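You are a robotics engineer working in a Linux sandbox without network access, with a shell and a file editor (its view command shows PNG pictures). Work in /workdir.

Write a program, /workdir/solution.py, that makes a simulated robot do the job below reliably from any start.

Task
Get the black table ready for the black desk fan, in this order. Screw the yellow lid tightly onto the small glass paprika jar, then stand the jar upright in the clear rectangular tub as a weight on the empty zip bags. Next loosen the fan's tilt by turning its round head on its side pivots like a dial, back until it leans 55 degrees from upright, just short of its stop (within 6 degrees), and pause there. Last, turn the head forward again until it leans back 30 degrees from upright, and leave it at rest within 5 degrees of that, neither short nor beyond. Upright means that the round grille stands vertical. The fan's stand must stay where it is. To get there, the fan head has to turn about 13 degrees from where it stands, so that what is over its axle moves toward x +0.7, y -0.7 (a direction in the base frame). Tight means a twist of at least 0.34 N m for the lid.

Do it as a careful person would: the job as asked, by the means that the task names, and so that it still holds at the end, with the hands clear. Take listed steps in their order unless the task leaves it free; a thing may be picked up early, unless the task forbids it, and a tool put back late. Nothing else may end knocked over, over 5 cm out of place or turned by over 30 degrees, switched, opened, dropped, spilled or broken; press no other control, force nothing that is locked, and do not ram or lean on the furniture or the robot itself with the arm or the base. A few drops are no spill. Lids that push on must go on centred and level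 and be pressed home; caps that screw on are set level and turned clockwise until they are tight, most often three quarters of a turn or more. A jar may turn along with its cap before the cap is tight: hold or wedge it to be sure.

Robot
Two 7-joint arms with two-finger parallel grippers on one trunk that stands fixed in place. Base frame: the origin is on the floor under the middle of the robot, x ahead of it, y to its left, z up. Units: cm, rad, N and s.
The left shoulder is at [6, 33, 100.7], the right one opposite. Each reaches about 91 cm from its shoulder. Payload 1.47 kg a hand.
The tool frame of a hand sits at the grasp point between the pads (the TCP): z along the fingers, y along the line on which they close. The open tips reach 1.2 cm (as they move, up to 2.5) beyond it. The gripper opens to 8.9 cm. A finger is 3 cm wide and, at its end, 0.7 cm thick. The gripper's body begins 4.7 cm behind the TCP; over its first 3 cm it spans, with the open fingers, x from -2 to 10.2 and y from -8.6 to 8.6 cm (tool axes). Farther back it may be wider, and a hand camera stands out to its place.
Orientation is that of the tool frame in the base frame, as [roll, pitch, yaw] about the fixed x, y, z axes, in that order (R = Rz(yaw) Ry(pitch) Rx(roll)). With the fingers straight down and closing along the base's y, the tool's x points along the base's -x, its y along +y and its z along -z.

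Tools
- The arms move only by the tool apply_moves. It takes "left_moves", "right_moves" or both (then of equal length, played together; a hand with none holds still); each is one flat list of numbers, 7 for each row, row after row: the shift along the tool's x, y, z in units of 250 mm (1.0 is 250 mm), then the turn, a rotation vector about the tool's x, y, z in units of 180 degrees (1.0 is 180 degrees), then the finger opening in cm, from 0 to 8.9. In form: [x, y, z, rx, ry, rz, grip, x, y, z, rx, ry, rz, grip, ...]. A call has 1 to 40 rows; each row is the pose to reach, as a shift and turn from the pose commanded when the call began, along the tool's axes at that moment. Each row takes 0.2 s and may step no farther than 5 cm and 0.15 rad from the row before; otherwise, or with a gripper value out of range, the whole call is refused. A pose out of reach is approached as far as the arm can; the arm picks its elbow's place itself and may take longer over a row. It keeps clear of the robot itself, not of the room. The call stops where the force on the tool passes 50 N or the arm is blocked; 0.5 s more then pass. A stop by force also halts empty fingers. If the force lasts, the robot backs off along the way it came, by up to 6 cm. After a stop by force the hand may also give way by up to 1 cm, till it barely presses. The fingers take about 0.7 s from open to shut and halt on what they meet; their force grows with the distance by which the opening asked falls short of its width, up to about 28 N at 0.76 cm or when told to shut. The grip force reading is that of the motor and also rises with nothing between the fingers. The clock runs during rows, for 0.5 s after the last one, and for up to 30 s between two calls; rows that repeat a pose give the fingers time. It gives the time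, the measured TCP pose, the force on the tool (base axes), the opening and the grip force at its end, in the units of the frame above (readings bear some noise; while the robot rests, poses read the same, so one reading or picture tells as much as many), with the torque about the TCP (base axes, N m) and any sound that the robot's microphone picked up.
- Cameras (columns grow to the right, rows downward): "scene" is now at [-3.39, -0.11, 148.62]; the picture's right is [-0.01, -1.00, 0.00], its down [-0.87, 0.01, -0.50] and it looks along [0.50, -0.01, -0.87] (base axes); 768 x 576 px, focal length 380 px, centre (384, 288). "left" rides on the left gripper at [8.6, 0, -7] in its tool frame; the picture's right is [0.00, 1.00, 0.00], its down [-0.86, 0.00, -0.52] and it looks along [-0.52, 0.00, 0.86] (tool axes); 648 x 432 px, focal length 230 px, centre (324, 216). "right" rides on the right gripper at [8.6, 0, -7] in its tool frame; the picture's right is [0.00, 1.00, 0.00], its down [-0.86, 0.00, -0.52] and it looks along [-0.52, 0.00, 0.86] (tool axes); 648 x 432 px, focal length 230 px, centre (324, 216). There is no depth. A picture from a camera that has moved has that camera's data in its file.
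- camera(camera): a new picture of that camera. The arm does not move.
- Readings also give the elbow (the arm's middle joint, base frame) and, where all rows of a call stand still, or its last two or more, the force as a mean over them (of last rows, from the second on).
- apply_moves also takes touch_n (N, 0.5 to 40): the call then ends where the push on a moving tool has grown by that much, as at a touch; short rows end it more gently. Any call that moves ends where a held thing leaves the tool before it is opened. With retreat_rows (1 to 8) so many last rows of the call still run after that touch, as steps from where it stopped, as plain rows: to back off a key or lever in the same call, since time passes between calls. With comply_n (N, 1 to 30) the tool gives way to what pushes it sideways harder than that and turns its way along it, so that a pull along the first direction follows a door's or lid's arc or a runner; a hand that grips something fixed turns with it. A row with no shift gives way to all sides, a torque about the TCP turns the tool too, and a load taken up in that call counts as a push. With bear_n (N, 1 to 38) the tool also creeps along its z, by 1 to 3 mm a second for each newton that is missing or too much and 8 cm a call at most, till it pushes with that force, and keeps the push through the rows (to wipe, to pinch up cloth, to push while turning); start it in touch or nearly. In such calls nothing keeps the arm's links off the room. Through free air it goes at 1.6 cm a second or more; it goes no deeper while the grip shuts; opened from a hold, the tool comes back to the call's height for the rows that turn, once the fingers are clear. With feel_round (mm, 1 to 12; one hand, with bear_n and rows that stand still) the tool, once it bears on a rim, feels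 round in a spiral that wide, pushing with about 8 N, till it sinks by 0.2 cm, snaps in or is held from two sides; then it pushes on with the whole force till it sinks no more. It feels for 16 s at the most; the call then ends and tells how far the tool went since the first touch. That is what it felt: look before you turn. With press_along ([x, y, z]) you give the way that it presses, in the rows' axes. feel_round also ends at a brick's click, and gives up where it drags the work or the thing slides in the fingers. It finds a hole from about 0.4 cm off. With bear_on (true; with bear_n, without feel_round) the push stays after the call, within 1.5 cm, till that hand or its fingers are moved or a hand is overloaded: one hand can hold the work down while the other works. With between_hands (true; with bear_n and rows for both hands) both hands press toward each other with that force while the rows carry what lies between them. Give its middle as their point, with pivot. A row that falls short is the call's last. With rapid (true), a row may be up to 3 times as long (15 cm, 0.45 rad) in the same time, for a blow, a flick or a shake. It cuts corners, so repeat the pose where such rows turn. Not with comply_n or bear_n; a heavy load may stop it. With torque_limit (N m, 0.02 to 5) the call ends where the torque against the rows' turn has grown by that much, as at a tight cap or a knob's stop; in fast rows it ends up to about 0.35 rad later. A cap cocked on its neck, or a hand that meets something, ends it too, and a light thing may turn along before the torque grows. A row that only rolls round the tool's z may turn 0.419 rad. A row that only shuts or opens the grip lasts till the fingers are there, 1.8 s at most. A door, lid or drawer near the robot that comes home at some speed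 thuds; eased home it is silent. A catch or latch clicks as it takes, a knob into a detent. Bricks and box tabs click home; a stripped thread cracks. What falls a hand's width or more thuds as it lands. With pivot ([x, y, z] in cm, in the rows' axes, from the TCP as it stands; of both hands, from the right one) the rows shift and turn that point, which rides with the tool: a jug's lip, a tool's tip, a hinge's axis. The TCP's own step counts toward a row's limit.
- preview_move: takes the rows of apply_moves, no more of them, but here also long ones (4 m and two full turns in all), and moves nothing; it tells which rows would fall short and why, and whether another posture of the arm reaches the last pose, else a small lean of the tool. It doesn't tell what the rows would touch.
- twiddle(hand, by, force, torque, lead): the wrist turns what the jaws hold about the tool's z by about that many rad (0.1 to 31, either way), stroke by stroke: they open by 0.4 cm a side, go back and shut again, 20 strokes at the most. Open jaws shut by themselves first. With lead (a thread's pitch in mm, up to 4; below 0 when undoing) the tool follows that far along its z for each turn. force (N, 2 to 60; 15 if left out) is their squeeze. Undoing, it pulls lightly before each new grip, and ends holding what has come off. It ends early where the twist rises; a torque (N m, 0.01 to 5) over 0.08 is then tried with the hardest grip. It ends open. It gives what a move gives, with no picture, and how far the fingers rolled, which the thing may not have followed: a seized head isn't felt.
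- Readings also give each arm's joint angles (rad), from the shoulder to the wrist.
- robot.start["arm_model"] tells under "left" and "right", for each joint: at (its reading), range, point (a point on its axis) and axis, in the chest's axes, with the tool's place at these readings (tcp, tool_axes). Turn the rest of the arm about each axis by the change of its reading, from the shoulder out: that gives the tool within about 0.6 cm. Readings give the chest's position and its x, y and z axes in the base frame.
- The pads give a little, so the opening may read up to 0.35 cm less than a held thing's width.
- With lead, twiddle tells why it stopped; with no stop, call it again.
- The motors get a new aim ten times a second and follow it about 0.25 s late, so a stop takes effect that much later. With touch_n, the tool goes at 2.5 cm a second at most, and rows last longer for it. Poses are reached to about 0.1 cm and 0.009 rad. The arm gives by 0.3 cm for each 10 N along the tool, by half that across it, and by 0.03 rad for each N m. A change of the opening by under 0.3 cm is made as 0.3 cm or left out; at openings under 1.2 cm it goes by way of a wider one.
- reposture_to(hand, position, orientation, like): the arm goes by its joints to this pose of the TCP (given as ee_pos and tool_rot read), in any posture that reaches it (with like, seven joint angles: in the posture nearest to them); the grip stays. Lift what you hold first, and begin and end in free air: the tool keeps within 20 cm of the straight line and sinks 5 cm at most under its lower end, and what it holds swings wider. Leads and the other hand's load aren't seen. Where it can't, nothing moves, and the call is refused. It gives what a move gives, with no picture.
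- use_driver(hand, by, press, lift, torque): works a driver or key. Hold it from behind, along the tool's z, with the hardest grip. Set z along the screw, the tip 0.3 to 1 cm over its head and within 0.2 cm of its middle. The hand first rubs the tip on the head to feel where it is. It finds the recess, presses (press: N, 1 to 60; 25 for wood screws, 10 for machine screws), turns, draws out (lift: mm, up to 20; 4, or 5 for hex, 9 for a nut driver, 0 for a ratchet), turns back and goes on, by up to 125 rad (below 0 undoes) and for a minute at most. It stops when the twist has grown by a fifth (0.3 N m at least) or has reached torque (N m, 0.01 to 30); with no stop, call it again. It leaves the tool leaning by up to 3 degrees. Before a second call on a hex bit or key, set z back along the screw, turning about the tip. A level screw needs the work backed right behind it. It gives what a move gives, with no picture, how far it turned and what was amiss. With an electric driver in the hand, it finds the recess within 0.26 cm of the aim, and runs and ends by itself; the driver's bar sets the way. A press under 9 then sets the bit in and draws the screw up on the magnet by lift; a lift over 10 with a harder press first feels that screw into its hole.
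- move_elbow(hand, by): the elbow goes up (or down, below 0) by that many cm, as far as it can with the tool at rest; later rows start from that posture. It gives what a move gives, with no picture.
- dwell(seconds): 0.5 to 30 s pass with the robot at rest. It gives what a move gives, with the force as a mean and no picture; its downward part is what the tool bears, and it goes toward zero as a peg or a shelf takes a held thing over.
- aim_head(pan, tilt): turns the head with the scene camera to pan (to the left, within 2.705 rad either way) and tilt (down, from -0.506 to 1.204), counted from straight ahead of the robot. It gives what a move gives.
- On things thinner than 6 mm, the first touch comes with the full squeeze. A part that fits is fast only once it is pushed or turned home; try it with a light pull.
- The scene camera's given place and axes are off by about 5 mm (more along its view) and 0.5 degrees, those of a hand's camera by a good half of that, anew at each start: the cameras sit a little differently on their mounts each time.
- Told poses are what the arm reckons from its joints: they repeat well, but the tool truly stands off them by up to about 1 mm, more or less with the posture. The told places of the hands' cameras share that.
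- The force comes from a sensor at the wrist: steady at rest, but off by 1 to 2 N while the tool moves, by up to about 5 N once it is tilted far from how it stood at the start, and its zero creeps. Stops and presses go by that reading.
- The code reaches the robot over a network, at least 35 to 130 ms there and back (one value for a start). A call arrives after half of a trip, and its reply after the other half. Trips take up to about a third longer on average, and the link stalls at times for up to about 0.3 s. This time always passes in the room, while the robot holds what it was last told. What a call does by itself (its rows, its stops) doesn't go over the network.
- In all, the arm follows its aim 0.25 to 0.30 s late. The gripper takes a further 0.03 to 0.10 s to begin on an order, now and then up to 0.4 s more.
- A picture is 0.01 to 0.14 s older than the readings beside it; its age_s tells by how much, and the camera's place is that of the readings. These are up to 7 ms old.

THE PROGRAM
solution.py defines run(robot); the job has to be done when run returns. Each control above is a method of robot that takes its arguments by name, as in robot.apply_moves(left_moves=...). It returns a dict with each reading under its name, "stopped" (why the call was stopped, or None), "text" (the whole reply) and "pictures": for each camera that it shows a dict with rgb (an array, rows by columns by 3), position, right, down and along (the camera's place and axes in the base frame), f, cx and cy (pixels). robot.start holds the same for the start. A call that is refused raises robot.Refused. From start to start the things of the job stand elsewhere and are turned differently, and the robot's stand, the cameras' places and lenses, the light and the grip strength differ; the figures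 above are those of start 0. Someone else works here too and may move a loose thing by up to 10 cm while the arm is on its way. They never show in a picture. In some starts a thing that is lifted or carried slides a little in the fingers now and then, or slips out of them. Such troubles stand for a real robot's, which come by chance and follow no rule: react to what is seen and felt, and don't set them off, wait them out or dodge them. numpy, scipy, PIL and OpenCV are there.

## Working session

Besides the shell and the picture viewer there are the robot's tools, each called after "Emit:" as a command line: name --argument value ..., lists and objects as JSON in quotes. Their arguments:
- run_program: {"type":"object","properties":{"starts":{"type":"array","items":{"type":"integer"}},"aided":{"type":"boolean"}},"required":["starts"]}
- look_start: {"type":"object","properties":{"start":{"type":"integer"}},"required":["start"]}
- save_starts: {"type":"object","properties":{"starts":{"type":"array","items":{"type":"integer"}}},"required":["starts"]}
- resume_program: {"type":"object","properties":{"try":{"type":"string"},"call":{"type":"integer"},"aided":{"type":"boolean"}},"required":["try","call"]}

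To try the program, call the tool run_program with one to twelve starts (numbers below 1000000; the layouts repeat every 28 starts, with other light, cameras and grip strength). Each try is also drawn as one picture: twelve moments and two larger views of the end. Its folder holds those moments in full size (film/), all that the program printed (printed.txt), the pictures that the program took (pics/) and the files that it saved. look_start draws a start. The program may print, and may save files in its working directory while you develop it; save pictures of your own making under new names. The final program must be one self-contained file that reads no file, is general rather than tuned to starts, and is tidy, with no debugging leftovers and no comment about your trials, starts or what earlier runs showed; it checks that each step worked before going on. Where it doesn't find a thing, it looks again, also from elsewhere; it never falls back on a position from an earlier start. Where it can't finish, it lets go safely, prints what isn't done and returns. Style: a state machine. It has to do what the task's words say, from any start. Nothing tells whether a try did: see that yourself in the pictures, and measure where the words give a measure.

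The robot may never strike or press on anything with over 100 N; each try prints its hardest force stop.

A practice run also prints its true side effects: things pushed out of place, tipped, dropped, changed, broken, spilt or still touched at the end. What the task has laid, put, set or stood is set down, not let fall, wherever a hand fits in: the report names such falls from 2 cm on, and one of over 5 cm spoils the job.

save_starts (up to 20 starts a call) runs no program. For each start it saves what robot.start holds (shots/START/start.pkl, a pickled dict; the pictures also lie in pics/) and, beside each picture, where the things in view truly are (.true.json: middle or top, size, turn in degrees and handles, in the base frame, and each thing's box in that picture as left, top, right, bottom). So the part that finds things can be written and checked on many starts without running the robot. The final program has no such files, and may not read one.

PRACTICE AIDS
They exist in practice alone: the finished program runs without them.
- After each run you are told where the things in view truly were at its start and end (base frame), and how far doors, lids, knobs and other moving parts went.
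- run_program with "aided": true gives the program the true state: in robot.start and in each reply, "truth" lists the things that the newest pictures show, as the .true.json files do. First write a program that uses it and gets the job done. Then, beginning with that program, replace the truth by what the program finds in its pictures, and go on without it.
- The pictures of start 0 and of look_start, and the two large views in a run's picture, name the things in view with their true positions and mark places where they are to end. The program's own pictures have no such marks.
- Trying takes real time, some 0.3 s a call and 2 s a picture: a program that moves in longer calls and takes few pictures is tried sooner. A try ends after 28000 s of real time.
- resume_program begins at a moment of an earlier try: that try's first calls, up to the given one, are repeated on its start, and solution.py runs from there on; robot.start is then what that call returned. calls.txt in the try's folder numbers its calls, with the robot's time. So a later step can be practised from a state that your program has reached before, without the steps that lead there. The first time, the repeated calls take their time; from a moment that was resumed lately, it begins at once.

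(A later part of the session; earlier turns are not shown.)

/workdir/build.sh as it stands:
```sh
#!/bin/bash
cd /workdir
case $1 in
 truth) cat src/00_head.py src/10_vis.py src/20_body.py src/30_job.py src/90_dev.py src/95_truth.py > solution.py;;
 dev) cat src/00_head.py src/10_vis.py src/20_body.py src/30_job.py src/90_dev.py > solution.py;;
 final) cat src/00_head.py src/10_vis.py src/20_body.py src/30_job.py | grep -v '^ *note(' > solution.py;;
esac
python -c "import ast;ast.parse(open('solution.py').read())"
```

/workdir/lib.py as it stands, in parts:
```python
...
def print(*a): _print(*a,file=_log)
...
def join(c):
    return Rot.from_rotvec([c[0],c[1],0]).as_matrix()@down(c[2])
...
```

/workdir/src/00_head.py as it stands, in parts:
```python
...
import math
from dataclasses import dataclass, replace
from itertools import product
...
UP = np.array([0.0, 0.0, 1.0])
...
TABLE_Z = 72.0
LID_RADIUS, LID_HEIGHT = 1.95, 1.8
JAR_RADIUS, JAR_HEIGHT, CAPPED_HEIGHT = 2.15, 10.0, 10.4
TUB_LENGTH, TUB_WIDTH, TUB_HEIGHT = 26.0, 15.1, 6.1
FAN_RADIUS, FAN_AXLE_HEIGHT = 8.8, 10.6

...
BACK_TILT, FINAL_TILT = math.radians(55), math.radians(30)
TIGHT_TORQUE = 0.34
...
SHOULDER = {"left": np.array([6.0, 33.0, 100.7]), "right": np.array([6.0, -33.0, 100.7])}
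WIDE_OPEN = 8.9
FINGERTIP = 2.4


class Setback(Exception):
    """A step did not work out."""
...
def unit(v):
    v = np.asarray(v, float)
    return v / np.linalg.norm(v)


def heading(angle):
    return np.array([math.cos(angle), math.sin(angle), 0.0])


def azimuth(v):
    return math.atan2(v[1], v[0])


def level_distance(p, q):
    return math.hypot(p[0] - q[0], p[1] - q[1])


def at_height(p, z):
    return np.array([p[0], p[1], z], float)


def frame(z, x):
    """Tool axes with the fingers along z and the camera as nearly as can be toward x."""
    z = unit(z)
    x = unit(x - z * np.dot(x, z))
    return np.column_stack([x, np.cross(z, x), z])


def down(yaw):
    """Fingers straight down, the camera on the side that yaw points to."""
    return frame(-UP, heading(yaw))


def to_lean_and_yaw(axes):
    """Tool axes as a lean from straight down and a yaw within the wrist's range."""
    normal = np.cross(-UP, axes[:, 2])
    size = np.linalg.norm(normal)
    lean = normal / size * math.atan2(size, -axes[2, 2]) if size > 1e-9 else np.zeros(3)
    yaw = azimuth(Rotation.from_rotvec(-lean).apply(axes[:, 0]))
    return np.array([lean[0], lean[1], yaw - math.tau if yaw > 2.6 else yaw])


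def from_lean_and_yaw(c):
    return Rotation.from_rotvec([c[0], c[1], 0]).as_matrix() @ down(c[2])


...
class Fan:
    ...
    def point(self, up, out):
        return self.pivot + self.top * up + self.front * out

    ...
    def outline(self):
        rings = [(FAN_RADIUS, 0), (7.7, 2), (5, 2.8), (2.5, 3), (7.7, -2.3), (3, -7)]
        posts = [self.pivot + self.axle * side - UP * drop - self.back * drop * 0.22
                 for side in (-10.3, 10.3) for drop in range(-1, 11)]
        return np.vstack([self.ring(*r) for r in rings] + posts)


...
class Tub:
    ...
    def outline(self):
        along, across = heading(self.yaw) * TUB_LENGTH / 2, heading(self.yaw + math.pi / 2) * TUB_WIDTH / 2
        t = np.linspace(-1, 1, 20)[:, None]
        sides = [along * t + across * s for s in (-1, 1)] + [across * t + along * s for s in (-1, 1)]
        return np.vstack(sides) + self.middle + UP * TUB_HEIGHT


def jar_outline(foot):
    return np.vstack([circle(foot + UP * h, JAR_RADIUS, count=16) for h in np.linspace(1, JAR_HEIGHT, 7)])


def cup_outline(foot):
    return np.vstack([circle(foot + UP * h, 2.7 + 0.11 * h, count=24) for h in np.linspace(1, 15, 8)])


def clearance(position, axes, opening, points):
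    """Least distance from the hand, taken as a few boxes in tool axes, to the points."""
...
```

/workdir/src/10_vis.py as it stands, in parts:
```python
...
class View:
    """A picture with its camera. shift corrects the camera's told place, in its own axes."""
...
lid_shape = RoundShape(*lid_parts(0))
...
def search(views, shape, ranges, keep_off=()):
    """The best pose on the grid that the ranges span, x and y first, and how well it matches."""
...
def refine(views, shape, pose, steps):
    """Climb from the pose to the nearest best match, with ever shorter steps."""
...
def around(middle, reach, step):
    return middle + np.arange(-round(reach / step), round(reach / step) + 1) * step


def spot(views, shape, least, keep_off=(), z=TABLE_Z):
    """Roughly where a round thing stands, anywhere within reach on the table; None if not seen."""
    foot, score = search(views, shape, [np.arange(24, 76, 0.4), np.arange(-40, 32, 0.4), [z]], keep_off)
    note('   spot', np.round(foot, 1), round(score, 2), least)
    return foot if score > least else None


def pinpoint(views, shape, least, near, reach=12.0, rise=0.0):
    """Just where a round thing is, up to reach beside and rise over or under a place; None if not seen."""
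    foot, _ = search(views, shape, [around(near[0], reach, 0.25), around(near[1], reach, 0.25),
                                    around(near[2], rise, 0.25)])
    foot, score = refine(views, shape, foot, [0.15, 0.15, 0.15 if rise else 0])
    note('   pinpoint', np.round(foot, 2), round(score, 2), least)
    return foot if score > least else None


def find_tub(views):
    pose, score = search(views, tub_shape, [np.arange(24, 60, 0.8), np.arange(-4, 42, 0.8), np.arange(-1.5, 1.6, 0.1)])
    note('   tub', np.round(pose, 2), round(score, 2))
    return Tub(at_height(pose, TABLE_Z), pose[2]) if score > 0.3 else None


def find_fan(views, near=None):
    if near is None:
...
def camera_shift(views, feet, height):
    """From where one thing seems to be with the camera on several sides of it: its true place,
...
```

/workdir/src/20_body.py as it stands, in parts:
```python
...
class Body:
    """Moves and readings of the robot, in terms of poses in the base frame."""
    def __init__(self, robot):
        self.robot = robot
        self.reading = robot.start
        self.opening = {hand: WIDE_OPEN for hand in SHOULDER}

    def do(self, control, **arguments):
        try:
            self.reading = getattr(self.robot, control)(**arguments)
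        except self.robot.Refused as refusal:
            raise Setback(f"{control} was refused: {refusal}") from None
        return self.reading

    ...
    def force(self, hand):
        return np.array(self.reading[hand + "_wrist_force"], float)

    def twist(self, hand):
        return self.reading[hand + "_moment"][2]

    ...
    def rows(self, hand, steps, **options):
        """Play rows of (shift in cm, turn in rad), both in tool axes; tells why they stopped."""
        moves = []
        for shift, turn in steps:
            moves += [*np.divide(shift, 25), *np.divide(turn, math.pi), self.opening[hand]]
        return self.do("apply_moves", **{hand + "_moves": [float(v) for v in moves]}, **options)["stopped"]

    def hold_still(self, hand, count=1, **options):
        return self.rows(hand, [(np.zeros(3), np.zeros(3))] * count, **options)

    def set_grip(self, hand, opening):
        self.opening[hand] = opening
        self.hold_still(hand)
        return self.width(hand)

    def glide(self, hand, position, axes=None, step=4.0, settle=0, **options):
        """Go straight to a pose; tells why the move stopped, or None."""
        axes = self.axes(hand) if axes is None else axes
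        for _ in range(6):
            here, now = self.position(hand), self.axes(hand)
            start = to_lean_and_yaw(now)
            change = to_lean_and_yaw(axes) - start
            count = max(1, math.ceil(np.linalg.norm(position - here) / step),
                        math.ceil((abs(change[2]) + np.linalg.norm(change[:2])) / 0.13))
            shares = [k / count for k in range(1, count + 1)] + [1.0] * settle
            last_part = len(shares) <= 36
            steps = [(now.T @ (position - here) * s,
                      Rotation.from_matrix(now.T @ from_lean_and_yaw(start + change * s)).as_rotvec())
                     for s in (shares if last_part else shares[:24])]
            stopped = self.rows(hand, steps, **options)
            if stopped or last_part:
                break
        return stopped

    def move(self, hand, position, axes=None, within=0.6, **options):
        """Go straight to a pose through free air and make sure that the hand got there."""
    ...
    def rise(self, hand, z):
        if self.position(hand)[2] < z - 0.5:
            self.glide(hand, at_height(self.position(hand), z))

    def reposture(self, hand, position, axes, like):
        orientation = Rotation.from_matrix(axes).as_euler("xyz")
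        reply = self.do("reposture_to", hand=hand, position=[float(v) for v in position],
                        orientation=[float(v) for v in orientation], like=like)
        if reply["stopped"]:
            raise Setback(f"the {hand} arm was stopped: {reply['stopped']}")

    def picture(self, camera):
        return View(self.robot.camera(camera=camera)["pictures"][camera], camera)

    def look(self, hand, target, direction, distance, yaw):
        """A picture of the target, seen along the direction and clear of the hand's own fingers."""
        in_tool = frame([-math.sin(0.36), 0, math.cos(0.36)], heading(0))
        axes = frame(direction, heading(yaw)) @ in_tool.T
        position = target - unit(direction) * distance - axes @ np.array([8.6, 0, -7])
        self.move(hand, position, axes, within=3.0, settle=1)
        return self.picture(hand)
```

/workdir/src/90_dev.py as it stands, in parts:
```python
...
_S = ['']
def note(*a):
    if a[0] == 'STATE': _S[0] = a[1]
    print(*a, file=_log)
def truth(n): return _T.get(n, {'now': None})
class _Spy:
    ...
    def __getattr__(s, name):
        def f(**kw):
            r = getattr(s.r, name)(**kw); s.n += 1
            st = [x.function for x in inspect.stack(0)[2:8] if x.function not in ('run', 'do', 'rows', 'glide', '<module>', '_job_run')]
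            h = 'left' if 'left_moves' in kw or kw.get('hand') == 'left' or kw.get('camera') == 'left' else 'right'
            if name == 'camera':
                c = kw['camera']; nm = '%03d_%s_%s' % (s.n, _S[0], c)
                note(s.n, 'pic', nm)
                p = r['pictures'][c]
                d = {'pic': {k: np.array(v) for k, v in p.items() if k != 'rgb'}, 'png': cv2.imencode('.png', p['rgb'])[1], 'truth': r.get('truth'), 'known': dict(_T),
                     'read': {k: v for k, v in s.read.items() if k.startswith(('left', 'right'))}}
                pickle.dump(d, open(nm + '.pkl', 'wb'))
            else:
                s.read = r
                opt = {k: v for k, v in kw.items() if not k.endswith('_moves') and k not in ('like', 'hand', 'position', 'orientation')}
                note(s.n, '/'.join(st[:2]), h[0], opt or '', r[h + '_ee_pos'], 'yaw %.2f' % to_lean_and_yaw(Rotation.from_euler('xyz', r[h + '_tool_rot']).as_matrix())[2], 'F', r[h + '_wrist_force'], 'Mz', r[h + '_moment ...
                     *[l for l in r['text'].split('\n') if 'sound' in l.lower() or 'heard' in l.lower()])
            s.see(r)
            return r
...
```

```bash
cd /workdir; python - <<'E'
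s=open('src/00_head.py').read()
a=s.index('def to_lean_and_yaw'); b=s.index('def from_lean_and_yaw')
s=s[:a]+'''def bearing(hand, position):
    """The way from the shoulder to a place: the yaw at which the wrist is in the middle of its range."""
    return azimuth(position - SHOULDER[hand])


def to_lean_and_yaw(axes, middle):
    """Tool axes as a lean from straight down and a yaw within half a turn of middle."""
    normal = np.cross(-UP, axes[:, 2])
    size = np.linalg.norm(normal)
    lean = normal / size * math.atan2(size, -axes[2, 2]) if size > 1e-9 else np.zeros(3)
    yaw = azimuth(Rotation.from_rotvec(-lean).apply(axes[:, 0]))
    return np.array([lean[0], lean[1], middle + math.remainder(yaw - middle, math.tau)])


'''+s[b:]
s=s.replace("FAN_RADIUS, FAN_AXLE_HEIGHT = 8.8, 10.6","FAN_RADIUS, FAN_AXLE_HEIGHT = 9.1, 10.6").replace("from dataclasses import dataclass, replace","from collections import Counter\nfrom dataclasses import dataclass")
s=s.replace("rings = [(FAN_RADIUS, 0), (7.7, 2), (5, 2.8), (2.5, 3), (7.7, -2.3), (3, -7)]","rings = [(FAN_RADIUS, 0), (8.2, 1.5), (5, 2.8), (2.5, 3.3), (7.7, -2.3), (3, -7)]")
open('src/00_head.py','w').write(s)

s=open('src/10_vis.py').read()
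s=s.replace('''def pinpoint(views, shape, least, near, reach=12.0, rise=0.0):
    """Just where a round thing is, up to reach beside and rise over or under a place; None if not seen."""
    foot, _ = search(views, shape, [around(near[0], reach, 0.25), around(near[1], reach, 0.25),
                                    around(near[2], rise, 0.25)])
    foot, score = refine(views, shape, foot, [0.15, 0.15, 0.15 if rise else 0])
''','''def pinpoint(views, shape, least, near, reach=12.0):
    """Just where a round thing stands, within reach of a place; None if not seen."""
    foot, _ = search(views, shape, [around(near[0], reach, 0.25), around(near[1], reach, 0.25), [near[2]]])
    foot, score = refine(views, shape, foot, [0.15, 0.15, 0])
''')
s=s.replace('''def find_tub(views):''','''def lid_depth(view, position, axes):
    """How far along the fingers the lower edge of the lid that they hold lies from the TCP."""
    side, depth = np.meshgrid(around(0, 0.4, 0.05), around(2.65, 2.0, 0.05))
    scores = lid_shape(view, position + side[..., None] * axes[:, 1] + depth[..., None] * axes[:, 2], 0.15)
    note('   depth', depth.flat[scores.argmax()].round(2), scores.max().round(2))
    return depth.flat[scores.argmax()]


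def find_tub(views):''').replace("if score > 0.3 else None\n\n\ndef find_fan","if score > 0.25 else None\n\n\ndef find_fan")
open('src/10_vis.py','w').write(s)

s=open('src/20_body.py').read()
s=s.replace('''        self.opening = {hand: WIDE_OPEN for hand in SHOULDER}
''','''        self.opening = {hand: WIDE_OPEN for hand in SHOULDER}
        self.camera_shift = {}
''')
s=s.replace('''            start = to_lean_and_yaw(now)
            change = to_lean_and_yaw(axes) - start
''','''            start = to_lean_and_yaw(now, bearing(hand, here))
            change = to_lean_and_yaw(axes, bearing(hand, position)) - start
''')
a=s.index('    def picture(')
s=s[:a]+'''    def picture(self, camera):
        picture = self.robot.camera(camera=camera)["pictures"][camera]
        if camera in self.camera_shift:
            return View(picture, 0.1, self.camera_shift[camera])
        return View(picture, 0.9 if camera == "scene" else 0.45)

    def picture_from(self, position, axes):
        """A picture by the right hand, from as near to the pose as it gets."""
        stopped = self.glide("right", position, axes, settle=1)
        if stopped:
            raise Setback(f"the right hand was stopped: {stopped}")
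        return self.picture("right")

    def look(self, target, direction, distance, yaw):
        """A picture of the target, seen along the direction and clear of the hand's own fingers."""
        axes = frame(direction, heading(yaw)) @ frame([-math.sin(0.36), 0, math.cos(0.36)], heading(0)).T
        return self.picture_from(target - unit(direction) * distance - axes @ HAND_CAMERA, axes)

    def look_round(self, foot, height):
        """Three pictures from over a place, each with the camera on another side of it."""
        middle = bearing("right", foot)
        sense = math.copysign(1, self.axes("right")[:, 0] @ heading(middle + math.pi / 2))
        return [self.picture_from(foot + UP * height, down(middle + turn * sense)) for turn in (1.9, 0, -1.9)]
'''
open('src/20_body.py','w').write(s)
s=open('src/00_head.py').read()
s=s.replace("FINGERTIP = 2.4\n","FINGERTIP = 2.4\nHAND_CAMERA = np.array([8.6, 0.0, -7.0])\n")
open('src/00_head.py','w').write(s)
s=open('src/90_dev.py').read()
s=s.replace("as_matrix())[2], 'F'","as_matrix(), 0)[2], 'F'").replace("'w', r[h + '_gripper_width'],","'w', r[h + '_gripper_width'], ('q', np.round(r[h + '_joint angles'], 1).tolist()) if name == 'reposture_to' else '',")
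s=s.replace("if a[0] == 'STATE': _S[0] = a[1]","if isinstance(a[0], str) and a[0] == 'STATE': _S[0] = a[1]")
open('src/90_dev.py','w').write(s)
E
cat > src/30_job.py <<'E'


# ---------------------------------------------------------------- the job

TRAVEL_Z = 103.0
PARKED = {"left": (np.array([24.0, 50.0, 113.0]), down(0.3)), "right": (np.array([40.0, -38.0, 106.0]), down(-0.5))}
POSTURE = {"left": [-0.5, -0.7, -0.1, 2.2, 0.0, 1.6, 0.0], "right": [-0.2, -0.5, 0.0, 2.2, 0.0, 1.4, 0.3]}

# The left arm goes by these two poses into the posture in which it takes the jar from the side.
SIDE_LEAN = 0.26
LEFT_VIA = (np.array([35.0, 28.0, 110.0]), down(-0.5))
LEFT_READY = (np.array([40.0, 16.0, 102.0]), frame(heading(0.1) - UP * math.tan(SIDE_LEAN), UP))
SIDE_POSTURE = [0.5, 0.8, 0.6, 2.1, -2.4, 1.4, 2.5]

# Sets of looks at the table, taken in turn: x and y looked at, direction, distance, yaw.
SURVEYS = [[(45, -12, [0.1, 0.55, -1], 42, -1.8), (46, -4, [0.1, -0.45, -1], 40, 1.8), (47, -8, [0.55, 0, -1], 42, 2.6)],
           [(48, -16, [0.4, 0.3, -1], 40, -1.5), (46, -6, [-0.2, 0, -1], 38, 0.6), (48, -4, [0.4, -0.3, -1], 40, 2.3)]]

# Heights of the TCP over the foot of what it takes.
LID_GRIP, JAR_GRIP, SIDE_GRIP = 2.65, 6.6, 3.5
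SEATED_LID_Z = TABLE_Z + 8.85
STROKE = 1.2
MOST_VISITS = 8

STEPS = {"lid": "the lid is not screwed tight",
         "jar": "the jar does not stand in the tub",
         "back": "the fan's head has not paused at 55 degrees",
         "forward": "the fan's head is not left at 30 degrees"}


def seen(thing, name):
    if thing is None:
        raise Setback(f"the {name} is not in sight")
    return thing


class Job:
    """The state machine. Each state is a method that returns the next one."""

    def __init__(self, robot):
        self.body = Body(robot)
        self.visits = Counter()
        self.done = set()
        self.lid = self.jar = self.cup = self.tub = self.fan = self.fan_home = None
        self.capped = False     # the lid sits on the jar, tight or not
        self.picked_at = None   # the pose in which the right hand took up what it carries
        self.lid_depth = None   # how the lid looked in the fingers when it was taken
        self.side = 0.0         # the way that the left hand points when it holds the jar
        self.overshoot = {1: 0.0, -1: 0.0}

    def run(self):
        state = self.survey
        while state:
            self.visits[state.__name__] += 1
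            if self.visits[state.__name__] > MOST_VISITS:
                state = self.give_up
            note('STATE', state.__name__)
            try:
                state = state()
            except Setback as setback:
                note('SETBACK', setback)
                print(f"{state.__name__}: {setback}")
                state = self.recover
        print("; ".join(f"NOT DONE: {text}" for step, text in STEPS.items() if step not in self.done) or "All done.")

    # ------------------------------------------------------------ helpers

    def obstacles(self):
        cup = [] if self.cup is None else [cup_outline(self.cup)]
        return np.vstack([self.fan.outline(), self.tub.outline()] + cup)

    def free_yaw(self, grasp, opening, points):
        """The yaw in which the right hand has the most room for a grasp from above."""
        turns = np.arange(-2.3, 2.35, 0.1)
        middle = bearing("right", grasp)
        return middle + max(turns, key=lambda turn: min(clearance(grasp, down(middle + turn), opening, points), 3.0)
                            - 0.05 * abs(turn + 0.6))

    def side_grasp(self, side):
        along = unit(heading(side) - UP * math.tan(SIDE_LEAN))
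        return self.jar + UP * SIDE_GRIP - along * 0.8, frame(along, UP)

    def free_side(self):
        """The way from which the left hand takes the jar, so that both hands have room."""
        points, straight = self.obstacles(), bearing("left", self.jar)

        def room(side):
            position, axes = self.side_grasp(side)
            left = [clearance(position - axes[:, 2] * back, axes, 7.0, points) for back in (0, 4, 8)]
            right = [clearance(self.jar + UP * 11, down(side + turn), 5.2, points)
                     for turn in np.linspace(-STROKE, STROKE, 5) / 2]
            return min(*left, *right, 3.0)
        side = max(straight + np.arange(0.45, 1.06, 0.05), key=lambda s: room(s) - 0.2 * abs(s - straight - 0.55))
        note('   side', round(side, 2), round(side - straight, 2), round(room(side), 1))
        return side

    def holds(self, hand, radius):
        return abs(self.body.width(hand) - 2 * radius + 0.05) < 0.25

    def grip(self, hand, radius, name):
        width = self.body.set_grip(hand, 0)
        if not self.holds(hand, radius):
            raise Setback(f"the {hand} hand closed to {width} cm, which is not the {name}")

    def lower_freely(self, position, name):
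        if self.body.glide("right", position, touch_n=4):
            raise Setback(f"the right hand met something on its way down to the {name}")

    def left_is_sideways(self):
        return self.body.axes("left")[2, 2] > -0.5

    def ready_left(self):
        if not self.left_is_sideways():
            self.body.opening["left"] = 7.0
            self.body.move("left", *LEFT_VIA, within=2)
            self.body.reposture("left", *LEFT_READY, SIDE_POSTURE)

    def let_go(self, hand):
        """Open the hand if it is shut on something, and draw it clear along its fingers."""
        body = self.body
        if body.opening[hand] == 0 and body.width(hand) > 1:
            body.set_grip(hand, min(body.width(hand) + 2, WIDE_OPEN))
        if body.position(hand)[2] < TABLE_Z + 18:
            body.glide(hand, body.position(hand) - body.axes(hand)[:, 2] * 7)

    def park(self, hand):
        body = self.body
        if hand == "left" and self.left_is_sideways():
            if body.position(hand)[2] < TABLE_Z + 18:
                body.glide(hand, body.position(hand) - body.axes(hand)[:, 2] * 3 + UP * 15)
            body.glide(hand, *LEFT_READY)
            body.reposture(hand, *LEFT_VIA, POSTURE[hand])
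        body.rise(hand, TRAVEL_Z)
        body.opening[hand] = WIDE_OPEN
        body.reposture(hand, *PARKED[hand], POSTURE[hand])

    def put_back(self):
        """Set what the right hand carries down where it was taken from."""
        body, (position, axes) = self.body, self.picked_at
        body.rise("right", position[2] + 9)
        body.glide("right", at_height(position, body.position("right")[2]), axes, step=2.5)
        body.glide("right", position - UP * 1.5, axes, touch_n=3)

    def withdraw(self):
        if self.picked_at and self.body.width("right") > 3:
            self.put_back()
        self.picked_at = None
        self.let_go("right")
        self.let_go("left")
        self.body.rise("right", TRAVEL_Z)
        self.park("right")
        self.park("left")

    # ------------------------------------------------------------ finding the things

    def survey(self):
        body = self.body
        if self.visits["survey"] == 1:
            self.withdraw()
            body.do("aim_head", pan=-0.1, tilt=1.0)
        looks = SURVEYS[(self.visits["survey"] - 1) % len(SURVEYS)]
        views = [body.picture("scene")] + [body.look(at_height(look, TABLE_Z), *look[2:]) for look in looks]
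        self.cup = spot(views, cup_shape, 0.3)
        self.tub = seen(find_tub(views), "tub")
        self.fan = seen(find_fan(views), "fan")
        if "jar" in self.done:
            return self.check_fan
        self.jar = spot(views, capped_jar_shape, 0.25) if self.capped else None
        if self.jar is not None:
            return self.pick_jar if "lid" in self.done else self.locate_jar
        self.lid = seen(spot(views, lid_shape, 0.35), "lid")
        others = [thing for thing in (self.lid, self.cup) if thing is not None]
        self.jar = seen(spot(views, open_jar_shape, 0.23, keep_off=others), "jar")
        self.capped = False
        self.done.clear()
        return self.locate_jar if body.camera_shift else self.calibrate

    def calibrate(self):
        """Seen from three sides, the lid tells how the right camera really sits on its mount."""
        views = self.body.look_round(self.lid, 18)
        feet = [seen(pinpoint([view], lid_shape, 0.3, self.lid), "lid") for view in views]
        lid, shift, misfit = camera_shift(views, feet, LID_HEIGHT)
        note('   calibrated', lid.round(2), shift.round(2), round(misfit, 2))
        if misfit > 0.2 or level_distance(lid, self.lid) > 2:
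            self.lid = feet[-1]
            return self.calibrate
        self.lid, self.body.camera_shift["right"] = lid, shift
        return self.locate_jar

    def locate_jar(self):
        expected, shape = self.jar, capped_jar_shape if self.capped else open_jar_shape
        self.body.rise("right", TABLE_Z + 19)
        views = self.body.look_round(expected, 19)
        self.jar = seen(pinpoint(views, shape, 0.25, expected), "jar")
        last = pinpoint(views[-1:], shape, 0.2, self.jar)
        if last is not None and level_distance(last, self.jar) > 1:
            self.jar = last
        if level_distance(self.jar, expected) > 2:
            return self.locate_jar
        self.side = self.free_side()
        return self.bring_lid if self.picked_at or self.capped else self.pick_lid

    # ------------------------------------------------------------ the lid

    def pick_lid(self):
        body = self.body
        self.ready_left()
        yaw = self.free_yaw(self.lid + UP * LID_GRIP, 6.0, np.vstack([self.obstacles(), jar_outline(self.jar)]))
        body.opening["right"] = 6.0
        body.rise("right", TABLE_Z + 18)
        for height, leeway in ((18, 0.25), (8, 0.4)):
            lid = seen(pinpoint([body.picture_from(self.lid + UP * height, down(yaw))], lid_shape, 0.3, self.lid), "lid")
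            if level_distance(lid, self.lid) > leeway:
                self.lid = lid
                return self.pick_lid
        self.lower_freely(self.lid + UP * LID_GRIP, "lid")
        self.grip("right", LID_RADIUS, "lid")
        self.picked_at = body.position("right"), body.axes("right")
        self.lid_depth = lid_depth(body.picture("right"), *self.picked_at)
        return self.bring_lid

    def lid_bottom(self):
        """The height of the held lid's lower edge, allowing for its sliding in the fingers."""
        position, axes = self.body.position("right"), self.body.axes("right")
        slid = lid_depth(self.body.picture("right"), position, axes) - self.lid_depth
        return position[2] - (self.picked_at[0][2] - TABLE_Z) - slid

    def bring_lid(self):
        body = self.body
        self.ready_left()
        over = self.jar + UP * (JAR_HEIGHT + LID_GRIP + 1.8)
        body.rise("right", over[2])
        body.move("right", over, down(self.side + STROKE / 2), step=2.5)
        if self.picked_at and not self.holds("right", LID_RADIUS):
            raise Setback("the lid has left the fingers")
        return self.hold_jar

    def hold_jar(self):
        body = self.body
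        position, axes = self.side_grasp(self.side)
        shape = capped_jar_shape if self.capped else open_jar_shape
        for standoff in (UP * 15 - axes[:, 2] * 10, -axes[:, 2] * 6):
            body.move("left", position + standoff, axes, within=1.0, settle=1)
            jar = pinpoint([body.picture("left")], shape, 0.2, self.jar)
            if jar is None or level_distance(jar, self.jar) > 1.0:
                self.jar = self.jar if jar is None else jar
                self.park("left")
                return self.locate_jar
        body.move("left", position, axes, step=1.5, within=0.15)
        self.grip("left", JAR_RADIUS, "jar")
        return self.screw_lid if self.capped else self.seat_lid

    def seat_lid(self):
        body = self.body
        tries = self.visits["seat_lid"]
        gap = self.lid_bottom() - TABLE_Z - JAR_HEIGHT
        body.move("right", at_height(self.jar, body.position("right")[2] - gap + 0.6), within=0.15, settle=1)
        body.hold_still("right", 3, bear_n=10, feel_round=min(2 + 2 * tries, 10))
        if not self.holds("right", LID_RADIUS):
            raise Setback("the lid has left the fingers")
        bottom = self.lid_bottom()
        note('   seated', round(bottom - SEATED_LID_Z, 2))
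        if bottom > SEATED_LID_Z + 0.55:
            body.glide("right", body.position("right") + UP * 1.0)
            return self.seat_lid
        self.jar, self.capped, self.picked_at = at_height(body.position("right"), TABLE_Z), True, None
        return self.screw_lid

    def regrip_lid(self, height):
        body = self.body
        body.set_grip("right", 5.4)
        body.move("right", self.jar + UP * height, down(self.side + STROKE / 2), within=0.2)
        at_rest = body.twist("right")
        self.grip("right", LID_RADIUS, "lid")
        return at_rest

    def screw_lid(self):
        body = self.body
        for stroke in range(10):
            if stroke or body.opening["right"]:
                self.regrip_lid(11.2)
            turn = [(np.zeros(3), UP * STROKE * k / 12) for k in range(1, 13)]
            stopped = body.rows("right", turn, bear_n=8, torque_limit=0.25)
            if stopped and "torque" in stopped:
                return self.tighten_lid
            if stopped:
                raise Setback(f"screwing was stopped: {stopped}")
        raise Setback("the lid turns without getting tight")

    def tighten_lid(self):
        body = self.body
        at_rest = self.regrip_lid(11.0)
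        twists = []
        while len(twists) < 36 and max(twists, default=0) < 1.45 * TIGHT_TORQUE:
            body.rows("right", [(np.zeros(3), UP * 0.025)])
            twists.append(body.twist("right") - at_rest)
        note('   twists', np.round(twists, 2))
        if max(twists) < 1.2 * TIGHT_TORQUE:
            # The jar slips in the left hand, so the table has to help to hold it.
            self.regrip_lid(11.0)
            turn = [(np.zeros(3), UP * 0.03 * k) for k in range(1, 31)]
            stopped = body.rows("right", turn, bear_n=22, torque_limit=1.25 * TIGHT_TORQUE)
            if not (stopped and "torque" in stopped):
                self.regrip_lid(11.2)
                return self.screw_lid
        self.done.add("lid")
        self.let_go("right")
        body.rise("right", TABLE_Z + 21)
        self.let_go("left")
        self.park("left")
        return self.pick_jar

    # ------------------------------------------------------------ the jar

    def pick_jar(self):
        body = self.body
        self.tub = find_tub([body.picture("scene")]) or self.tub
        yaw = self.free_yaw(self.jar + UP * JAR_GRIP, 6.5, self.obstacles())
        body.opening["right"] = 6.5
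        body.rise("right", TABLE_Z + 21)
        for height, leeway in ((21, 0.3), (14, 0.4)):
            view = body.picture_from(self.jar + UP * height, down(yaw))
            jar = seen(pinpoint([view], capped_jar_shape, 0.25, self.jar), "jar with its lid")
            if level_distance(jar, self.jar) > leeway:
                self.jar = jar
                return self.pick_jar
        self.lower_freely(self.jar + UP * JAR_GRIP, "jar")
        self.grip("right", JAR_RADIUS, "jar")
        self.picked_at = body.position("right"), body.axes("right")
        return self.place_jar

    def place_jar(self):
        body = self.body
        outward = (self.tub.middle - SHOULDER["right"]) * [1, 1, 0]
        goal = self.tub.middle - unit(outward) * np.clip(np.linalg.norm(outward) - 68, 0, 2)
        over = goal + UP * (TUB_HEIGHT + JAR_GRIP + 3)
        body.move("right", at_height(body.position("right"), over[2]), step=2.5, within=1)
        body.move("right", over, down(self.tub.yaw), step=2.5, within=1, settle=1)
        expected = self.tub.middle
        self.tub = seen(find_tub([body.picture("right"), body.picture("scene")]), "tub")
        if level_distance(self.tub.middle, expected) > 1.5:
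            return self.place_jar
        touched = (body.glide("right", goal + UP * (JAR_GRIP + 2.5), touch_n=4)
                   or body.glide("right", goal + UP * (JAR_GRIP - 1.6), touch_n=3, step=0.2))
        if not touched or body.position("right")[2] > TABLE_Z + JAR_GRIP + 2.5 or body.width("right") < 3:
            raise Setback("the jar did not come down on the bags")
        self.jar, self.picked_at = at_height(body.position("right"), TABLE_Z + 0.6), None
        self.let_go("right")
        if not self.jar_stands(body.picture_from(self.jar + UP * 20, body.axes("right"))):
            raise Setback("the jar does not stand where it was set down")
        self.done.add("jar")
        self.park("right")
        return self.check_fan

    def jar_stands(self, view):
        return pinpoint([view], lid_shape, 0.25, self.jar + UP * (CAPPED_HEIGHT - LID_HEIGHT), reach=2) is not None

    # ------------------------------------------------------------ the fan

    def check_fan(self):
        body, fan = self.body, self.fan
        body.opening["right"] = WIDE_OPEN
        body.rise("right", TRAVEL_Z)
        looks = [(fan.axle * 0.8 + fan.back * 0.3 - UP * 0.8, 29, -1.9),
                 (fan.axle * 0.1 + fan.back * 0.1 - UP, 25, 0.2),
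                 (fan.axle * 0.1 + fan.back * 0.8 - UP * 0.8, 29, 2.0)]
        middle = bearing("right", fan.pivot)
        views = [body.look(fan.pivot, direction, distance, middle + turn) for direction, distance, turn in looks]
        self.fan = seen(find_fan(views, near=fan), "fan")
        self.fan_home = self.fan_home or self.fan
        body.rise("right", TRAVEL_Z)
        if "back" not in self.done:
            return self.tilt_back if self.fan.tilt < BACK_TILT - math.radians(3) else self.pause
        if abs(self.fan.tilt - FINAL_TILT) < math.radians(2.5):
            self.done.add("forward")
            return self.finish
        return self.tilt_back if self.fan.tilt < FINAL_TILT else self.tilt_forward

    def push_head(self, hand, axes, up, out, target, foot):
        """Turn the fan's head to the target tilt with shut fingertips, pushing at fan.point(up, out).

        The push is aimed at the table under the stand, foot cm behind the axle, so that the
        stand is pressed down rather than tipped or shoved.
        """
        body, fan = self.body, self.fan
        sense = 1 if target > fan.tilt else -1
        reach, contact = axes[:, 2] * FINGERTIP, fan.point(up, out)
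        aim = fan.back * foot - UP * FAN_AXLE_HEIGHT
        line = unit(fan.pivot + aim - contact)
        body.opening[hand] = 0
        body.move(hand, contact - reach - axes[:, 2] * 14, axes)
        body.move(hand, contact - reach - line * 2, axes)
        body.do("dwell", seconds=0.5)
        unloaded = body.force(hand)
        if not body.glide(hand, contact - reach + line * 1.5, axes, step=0.15, touch_n=2):
            raise Setback("the fingertips did not meet the fan's head")
        for _ in range(30):
            tip = body.position(hand) + reach - fan.pivot
            tip -= fan.axle * (tip @ fan.axle)
            radius, radial = np.linalg.norm(tip), unit(tip)
            tangent = np.cross(fan.axle, radial) * sense
            upward = tip * math.copysign(1, up)
            tilt = math.atan2(upward @ fan.back, upward[2]) + math.asin(out / radius) * math.copysign(1, up)
            to_go = (target - tilt) * sense * radius
            push, line = unloaded - body.force(hand), unit(aim - tip)
            note('   push', round(math.degrees(tilt), 1), np.round(push, 1), truth('fan head')['now'])
            if to_go < 0.05 or np.linalg.norm(push) > 30:
                break
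            wanted = max(push @ tangent, 3) * (line @ radial) / (line @ tangent)
            ease = np.clip((wanted - push @ radial) / 60, -0.15, 0.15)
            body.glide(hand, body.position(hand) + tangent * min(0.3, to_go) + radial * ease, axes, settle=2)
        body.glide(hand, body.position(hand) - line * 3, axes)
        body.move(hand, body.position(hand) - axes[:, 2] * 14, axes)

    def aim(self, target, state):
        """Where to push to: a little farther if a push before has ended short of the target."""
        again = self.last_push == (target, state)
        self.last_push = target, state
        return target + (np.clip(target - self.fan.tilt, -0.07, 0.07) if again else 0)

    last_push = None

    def tilt_back(self):
        fan = self.fan
        axes = frame(heading(bearing("right", fan.pivot)) * 0.15 - UP, fan.axle)
        self.push_head("right", axes, 8.4, 0.68, self.aim(FINAL_TILT if "back" in self.done else BACK_TILT, 1), 7.5)
        return self.check_fan

    def pause(self):
        self.body.do("dwell", seconds=3)
        self.done.add("back")
        return self.tilt_forward

    def tilt_forward(self):
        """The left hand pushes the grille's lower half, while the right one stops the stand from behind."""
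        body, fan = self.body, self.fan
        along = fan.axle * math.sin(0.52) - UP * math.cos(0.52)
        stop = at_height(fan.pivot + fan.axle * 2.5 + fan.back * 13.4, TABLE_Z + 1.2) - along * FINGERTIP
        body.opening["right"] = 0
        body.move("right", stop + fan.back * 3 + UP * 24, frame(along, fan.back))
        body.move("right", stop + fan.back * 1.5 + UP * 4)
        self.lower_freely(stop + fan.back * 1.5, "fan's stand")
        body.glide("right", stop, step=0.2)
        axes = frame(fan.back * math.sin(0.6) - UP * math.cos(0.6), fan.axle)
        self.push_head("left", axes, -6.5, 2.25, self.aim(FINAL_TILT, -1), 0.5)
        body.move("right", stop + fan.back * 1.5)
        body.move("right", stop + fan.back * 3 + UP * 24)
        self.park("left")
        return self.check_fan

    # ------------------------------------------------------------ the end

    def finish(self):
        self.park("right")
        if not self.jar_stands(self.body.picture("scene")):
            self.done -= {"jar", "back", "forward"}
            raise Setback("the jar no longer stands in the tub")
        moved = level_distance(self.fan.pivot, self.fan_home.pivot)
        if moved > 1:
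            print(f"The fan's stand has moved by {moved:.1f} cm.")

    def recover(self):
        self.withdraw()
        return self.survey

    def give_up(self):
        try:
            self.withdraw()
        except Setback as setback:
            print(f"The hands are not clear: {setback}")


def run(robot):
    Job(robot).run()
E
./build.sh dev && echo built
```

```text
built
```

Emit:
run_program --starts '[18]' --aided true

```text
start 18: the program ran to its end; ended at 301 s after 164 calls; force stops 0; side effects: none; picture: runs/018_start18/film.png
truly, at the start (base frame, cm): paprika jar middle [42.5, -16.7, 77.0], turned -44.0 degrees; clear tub middle [39.5, 15.6, 75.2], turned -89.0 degrees; fan head middle [62.9, -24.3, 82.2], turned to 42.0 degrees (shut 0.0, open 60.0); fan rotor middle [62.7, -24.1, 82.5], turned to -0.0 degrees (shut 0.0, open 360.0); clear cup middle [62.7, 3.6, 79.5], turned -90.0 degrees; box front flap middle [66.2, 25.1, 92.7], turned to -0.0 degrees (shut 0.0, open 170.0); glove pack middle [68.3, 25.2, 92.2], its own corners [[59.0, 29.7, 86.6], [62.0, 17.1, 86.6], [81.7, 21.7, 93.1], [78.8, 34.4, 93.1]], 84% lying open; lid middle [40.0, -23.0, 72.9], turned -90.0 degrees; zip bag middle [45.4, -3.7, 72.1]; zip bag middle [39.0, 15.5, 72.6]; zip bag middle [43.3, 17.1, 72.5]; zip bag middle [44.0, 17.4, 72.4]; zip bag middle [39.5, 16.8, 72.7]; desk fan middle [65.7, -27.1, 77.7], turned -136.0 degrees; zip bag middle [36.4, 15.0, 72.5]; box back flap middle [75.7, 27.3, 92.7], turned to -0.0 degrees (shut 0.0, open 170.0)
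truly, at the end (base frame, cm): paprika jar middle [40.0, 16.0, 77.6], turned -35.0 degrees; clear tub middle [39.5, 15.6, 75.2], turned -89.0 degrees; fan head middle [63.0, -24.4, 82.3], turned to 28.5 degrees (shut 0.0, open 60.0); snack bag middle [35.4, 61.6, 92.8], turned -65.0 degrees; snack bag middle [41.7, 53.0, 94.4], turned 88.0 degrees; snack bag middle [35.6, 67.1, 95.6], turned -20.0 degrees; snack bag middle [32.2, 60.8, 88.3], turned 90.0 degrees; snack bag middle [41.3, 55.3, 89.5], turned -34.0 degrees; snack bag middle [37.0, 56.0, 86.3], turned 144.0 degrees; snack bag middle [46.5, 57.7, 93.1], turned -115.0 degrees; snack bag middle [35.2, 69.2, 90.5], turned -82.0 degrees; snack bag middle [49.3, 63.0, 97.0], turned 47.0 degrees; snack bag middle [40.5, 71.9, 92.4], turned 40.0 degrees; snack bag middle [34.8, 70.8, 87.0], turned -14.0 degrees; fan rotor middle [62.7, -24.1, 82.5], turned to -0.0 degrees (shut 0.0, open 360.0); snack bag middle [37.9, 58.0, 81.0], turned 40.0 degrees
truly, parts that move: fan head turns from 0 (shut) to 60 (open) degrees: 42 at the start, 28.5 to 54.3 on the way, 28.5 at the end; fan rotor turns from 0 (shut) to 360 (open) degrees: -0 at the start, -0 to -0 on the way, -0 at the end; box front flap turns from 0 (shut) to 170 (open) degrees: -0 at the start, -0 to -0 on the way, -0 at the end; box back flap turns from 0 (shut) to 170 (open) degrees: -0 at the start, -0 to -0 on the way, -0 at the end; fan switch slides from 0 (shut) to 14 (open) mm: 0 at the start, 0 to 0 on the way, 0 at the end
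All done.
```

```bash
cd /workdir; grep -v ' pic \| T \|push\|move/\|screw_lid r\|tighten_lid r' runs/018_start18/log.txt | cut -c1-190 | sed 's/hold_still\///; s/the commanded.*//' | head -120
```

```text
STATE survey
1 reposture/park r  [39.96, -37.95, 105.98] yaw -0.50 F [0.1, -0.1, 0.2] Mz 0.0 w 8.9 ('q', [-0.2, -0.5, 0.0, 2.2, 0.0, 1.4, 0.3]) 
2 reposture/park l  [23.97, 49.99, 112.99] yaw 0.30 F [-0.1, -0.3, 0.1] Mz 0.0 w 8.9 ('q', [-0.3, -0.8, -0.2, 2.2, -0.2, 1.7, -0.2]) 
3 survey/_run_code r {'pan': -0.1, 'tilt': 1.0} [39.97, -37.96, 106.0] yaw -0.50 F [-0.2, -0.1, 0.0] Mz 0.0 w 8.9  
5 picture_from/look r  [43.37, -22.82, 103.02] yaw -1.80 F [-0.1, -0.2, -0.1] Mz 0.0 w 8.9  
7 picture_from/look r  [44.36, 3.46, 102.1] yaw 1.80 F [0.0, 0.0, -0.1] Mz 0.0 w 8.9  
9 picture_from/look r  [35.39, -11.16, 102.63] yaw 2.59 F [0.0, 0.0, 0.0] Mz 0.01 w 8.9  
   spot [62.4  3.2 72. ] 0.56 0.3
   tub [40.  15.2  0. ] 0.45
   fan [ 62.8  -24.4   -0.8   42.97] 0.36
   spot [ 39.6 -22.8  72. ] 0.68 0.35
   spot [ 42.4 -16.8  72. ] 0.41 0.23
STATE calibrate
11 picture_from/look_round r  [39.59, -22.82, 89.98] yaw 2.19 F [0.0, 0.1, 0.0] Mz -0.01 w 8.9  
13 picture_from/look_round r  [39.63, -22.75, 90.01] yaw 0.30 F [0.0, 0.1, -0.1] Mz -0.01 w 8.9  
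15 picture_from/look_round r  [39.56, -22.82, 89.98] yaw -1.60 F [0.1, 0.0, 0.1] Mz -0.01 w 8.9  
   pinpoint [ 39.7  -22.82  72.  ] 0.85 0.3
   pinpoint [ 40.26 -22.82  72.  ] 0.82 0.3
   pinpoint [ 40.17 -23.34  72.  ] 0.81 0.3
   calibrated [ 40.02 -23.02  72.  ] [0.14 0.3  0.  ] 0.03
STATE locate_jar
17 rise/locate_jar r  [39.57, -22.75, 91.06] yaw -1.60 F [0.1, -0.1, 0.0] Mz 0.0 w 8.9  
18 picture_from/look_round r  [42.44, -16.84, 90.97] yaw -1.48 F [0.0, -0.1, -0.2] Mz 0.0 w 8.9  
20 picture_from/look_round r  [42.42, -16.86, 90.98] yaw 0.42 F [0.1, -0.2, 0.0] Mz 0.0 w 8.9  
22 picture_from/look_round r  [42.38, -16.76, 90.99] yaw 2.32 F [0.1, -0.2, 0.1] Mz -0.01 w 8.9  
   pinpoint [ 42.5  -16.74  72.  ] 0.53 0.25
   pinpoint [ 42.48 -16.73  72.  ] 0.58 0.2
   side -0.39 0.55 3.0
STATE pick_lid
25 reposture/ready_left l  [39.97, 16.08, 101.99] yaw 0.11 F [2.3, -3.7, 1.3] Mz 0.56 w 7.01 ('q', [0.9, -0.7, 0.0, 2.9, -1.7, 0.9, 2.2]) 
26 picture_from/pick_lid r  [40.06, -23.03, 90.04] yaw -1.21 F [0.0, 0.0, -0.2] Mz 0.01 w 6.02  
   pinpoint [ 40.07 -23.02  72.  ] 0.74 0.3
28 picture_from/pick_lid r  [40.02, -22.99, 79.91] yaw -1.22 F [0.2, 0.2, 0.0] Mz 0.0 w 6.02  
   pinpoint [ 40.04 -23.04  72.  ] 0.71 0.3
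30 lower_freely/pick_lid r {'touch_n': 4} [40.04, -23.05, 74.67] yaw -1.22 F [0.1, 0.0, -0.3] Mz 0.0 w 6.02  
31 set_grip r  [40.06, -23.04, 74.69] yaw -1.22 F [0.3, -0.1, -0.3] Mz 0.0 w 3.87  
   depth 2.75 0.51
STATE bring_lid
33 rise/bring_lid r  [39.98, -23.09, 86.47] yaw -1.22 F [0.2, 0.3, -0.5] Mz -0.01 w 3.87  
STATE hold_jar
   pinpoint [ 42.63 -16.83  72.  ] 0.38 0.2
   pinpoint [ 42.62 -16.88  72.  ] 0.51 0.2
40 set_grip l  [41.81, -16.44, 75.69] yaw -0.39 F [2.1, -4.0, 1.6] Mz 0.43 w 4.22  
STATE seat_lid
   depth 2.75 0.62
43 seat_lid r {'bear_n': 10, 'feel_round': 4} [42.59, -16.73, 83.54] yaw 0.22 F [0.9, 0.3, 0.1] Mz -0.01 w 3.87  STOP stopped in row 3 (right hand): it sank and bears again, or is
   depth 2.75 0.61
   seated 0.0
STATE screw_lid
46 set_grip r  [42.61, -16.75, 83.47] yaw -0.98 F [0.1, -0.3, 0.0] Mz 0.0 w 5.41  
49 set_grip r  [42.56, -16.73, 83.25] yaw 0.21 F [0.0, -0.3, 0.2] Mz -0.01 w 3.9  
51 set_grip r  [42.55, -16.75, 83.16] yaw -0.99 F [0.2, 0.0, 0.1] Mz 0.0 w 5.41  
54 set_grip r  [42.53, -16.8, 83.26] yaw 0.21 F [0.2, 1.6, 0.2] Mz 0.0 w 3.87  
56 set_grip r  [42.6, -16.74, 83.17] yaw -0.98 F [0.2, 0.0, 0.2] Mz -0.01 w 5.38  
59 set_grip r  [42.5, -16.75, 83.24] yaw 0.21 F [0.0, -0.3, 0.4] Mz 0.0 w 3.87  
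STATE tighten_lid
61 set_grip r  [42.55, -16.7, 83.19] yaw -0.60 F [-0.1, 0.0, 0.2] Mz 0.01 w 5.41  
63 set_grip r  [42.59, -16.72, 83.0] yaw 0.21 F [-0.1, 0.0, -0.1] Mz 0.01 w 3.9  
   twists [0.32 0.35 0.39 0.41 0.45 0.49 0.51]
71 set_grip r  [42.59, -16.73, 82.99] yaw 0.04 F [-0.1, -0.1, 0.2] Mz 0.0 w 5.92  
74 set_grip l  [41.81, -16.46, 75.71] yaw -0.40 F [1.7, -4.3, 1.7] Mz 0.46 w 6.14  
75 let_go/tighten_lid l  [35.59, -13.82, 77.52] yaw -0.40 F [1.7, -4.2, 1.3] Mz 0.44 w 6.14  
76 park/tighten_lid l  [32.85, -12.73, 93.24] yaw -0.40 F [2.0, -4.6, 1.5] Mz 0.49 w 6.14  
77 park/tighten_lid l  [39.85, 16.02, 102.06] yaw 0.10 F [1.6, -3.8, 1.2] Mz 0.57 w 6.14  
78 reposture/park l  [34.98, 27.99, 110.0] yaw -0.50 F [0.2, -0.8, 0.2] Mz -0.01 w 6.14 ('q', [-0.1, -0.6, 0.2, 2.2, 0.1, 1.6, -0.4]) 
79 reposture/park l  [24.14, 49.89, 113.03] yaw 0.30 F [-0.4, -0.3, 0.4] Mz 0.0 w 6.14 ('q', [-0.3, -0.8, -0.2, 2.2, -0.2, 1.7, -0.2]) 
STATE pick_jar
   tub [40. 16.  0.] 0.65
81 picture_from/pick_jar r  [42.62, -16.73, 93.04] yaw -0.19 F [0.0, -0.1, 0.4] Mz 0.01 w 6.53  
   pinpoint [ 42.53 -16.72  72.  ] 0.54 0.25
83 picture_from/pick_jar r  [42.54, -16.71, 85.98] yaw -0.18 F [-0.2, 0.0, 0.6] Mz 0.02 w 6.53  
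   pinpoint [ 42.53 -16.73  72.  ] 0.57 0.25
85 lower_freely/pick_jar r {'touch_n': 4} [42.6, -16.72, 78.61] yaw -0.18 F [-0.2, 0.0, 0.2] Mz -0.01 w 6.53  
86 set_grip r  [42.59, -16.74, 78.62] yaw -0.18 F [0.0, 0.2, 0.3] Mz 0.0 w 4.29  
STATE place_jar
   tub [39.2 16.   0. ] 0.3
91 place_jar r {'touch_n': 4} [40.11, 15.97, 81.17] yaw -0.01 F [-0.3, 0.1, -1.2] Mz 0.0 w 4.29  
92 place_jar r {'touch_n': 3} [40.06, 16.06, 79.26] yaw -0.01 F [0.0, -0.1, 0.6] Mz 0.0 w 4.29  STOP stopped in row 12 (right hand): the force on the tool changed by as much as was asked; th
93 set_grip r  [40.06, 16.06, 79.26] yaw -0.01 F [-0.1, -0.1, 0.2] Mz 0.0 w 6.34  
94 let_go/place_jar r  [40.0, 15.98, 86.2] yaw -0.01 F [-0.1, -0.1, -0.1] Mz 0.0 w 6.34  
95 picture_from/place_jar r  [40.07, 16.09, 92.66] yaw -0.01 F [0.0, 0.1, 0.2] Mz 0.0 w 6.34  
   pinpoint [40.19 16.02 81.2 ] 0.56 0.25
97 rise/park r  [40.05, 16.2, 102.94] yaw -0.00 F [-0.2, 0.3, -0.1] Mz 0.0 w 6.34  
98 reposture/park r  [39.97, -38.04, 105.98] yaw -0.50 F [-0.4, 0.1, 0.6] Mz 0.0 w 6.34 ('q', [-0.2, -0.5, 0.0, 2.2, 0.0, 1.4, 0.3]) 
STATE check_fan
99 picture_from/look r  [49.31, -24.76, 97.61] yaw -1.73 F [-0.2, 0.2, 0.2] Mz -0.01 w 8.9  
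101 picture_from/look r  [55.47, -26.31, 97.19] yaw 0.36 F [-0.1, 0.2, 0.3] Mz 0.0 w 8.9  
103 picture_from/look r  [53.33, -19.8, 99.85] yaw 2.10 F [-0.4, 0.1, 0.3] Mz 0.02 w 8.9  
   fan [ 62.66 -24.1   -0.82  42.17] 0.47
105 rise/check_fan r  [53.25, -19.82, 102.96] yaw 2.09 F [-0.3, 0.1, 0.2] Mz 0.02 w 8.9  
STATE tilt_back
STATE check_fan
121 picture_from/look r  [49.01, -24.29, 97.5] yaw -1.73 F [0.0, 0.4, 0.2] Mz -0.02 w 8.9  
123 picture_from/look r  [55.41, -25.95, 97.2] yaw 0.37 F [0.0, 0.3, 0.5] Mz -0.02 w 8.9  
125 picture_from/look r  [53.34, -19.3, 99.85] yaw 2.10 F [0.1, 0.1, 0.2] Mz -0.01 w 8.9  
   fan [ 62.62 -24.1   -0.81  54.03] 0.56
127 rise/check_fan r  [53.34, -19.26, 103.0] yaw 2.10 F [-0.3, 0.4, 0.2] Mz -0.01 w 8.9  
STATE pause
128 pause/_run_code r {'seconds': 3} [53.36, -19.27, 103.01] yaw 2.10 F [-0.1, 0.1, 0.3] Mz 0.0 w 8.9  
STATE tilt_forward
131 lower_freely/tilt_forward r {'touch_n': 4} [73.94, -34.08, 75.32] yaw -0.81 F [0.1, 0.0, 0.5] Mz 0.0 w 0.0  
132 tilt_forward r  [72.77, -32.88, 75.28] yaw -0.81 F [0.1, 0.1, 0.3] Mz 0.0 w 0.0  
153 rise/park l  [51.1, -12.08, 102.9] yaw 0.76 F [0.3, -1.9, 0.1] Mz 0.08 w 0.0  
154 reposture/park l  [23.9, 50.05, 113.1] yaw 0.30 F [-0.2, -0.4, 0.0] Mz -0.01 w 0.0 ('q', [-0.3, -0.8, -0.2, 2.2, -0.2, 1.7, -0.2]) 
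STATE check_fan
155 rise/check_fan r  [74.87, -35.17, 103.02] yaw -0.81 F [-0.1, 0.3, 0.2] Mz -0.02 w 8.9  
156 picture_from/look r  [48.88, -24.34, 97.42] yaw -1.73 F [-0.4, 0.5, 0.5] Mz -0.04 w 8.9  
158 picture_from/look r  [55.41, -25.99, 97.25] yaw 0.37 F [-0.4, 0.4, 0.3] Mz -0.01 w 8.9  
160 picture_from/look r  [53.27, -19.38, 99.85] yaw 2.10 F [-0.2, 0.2, 0.0] Mz 0.0 w 8.9  
   fan [ 62.68 -24.06  -0.78  28.65] 0.44
162 rise/check_fan r  [53.3, -19.36, 103.04] yaw 2.10 F [-0.4, 0.3, 0.0] Mz 0.01 w 8.9  
STATE finish
163 reposture/park r  [40.01, -38.0, 106.01] yaw -0.50 F [-0.1, -0.1, 0.3] Mz 0.01 w 8.9 ('q', [-0.2, -0.5, 0.0, 2.2, 0.0, 1.4, 0.3]) 
   pinpoint [40.92 16.16 81.2 ] 0.6 0.25
cpu 17.729084665
```

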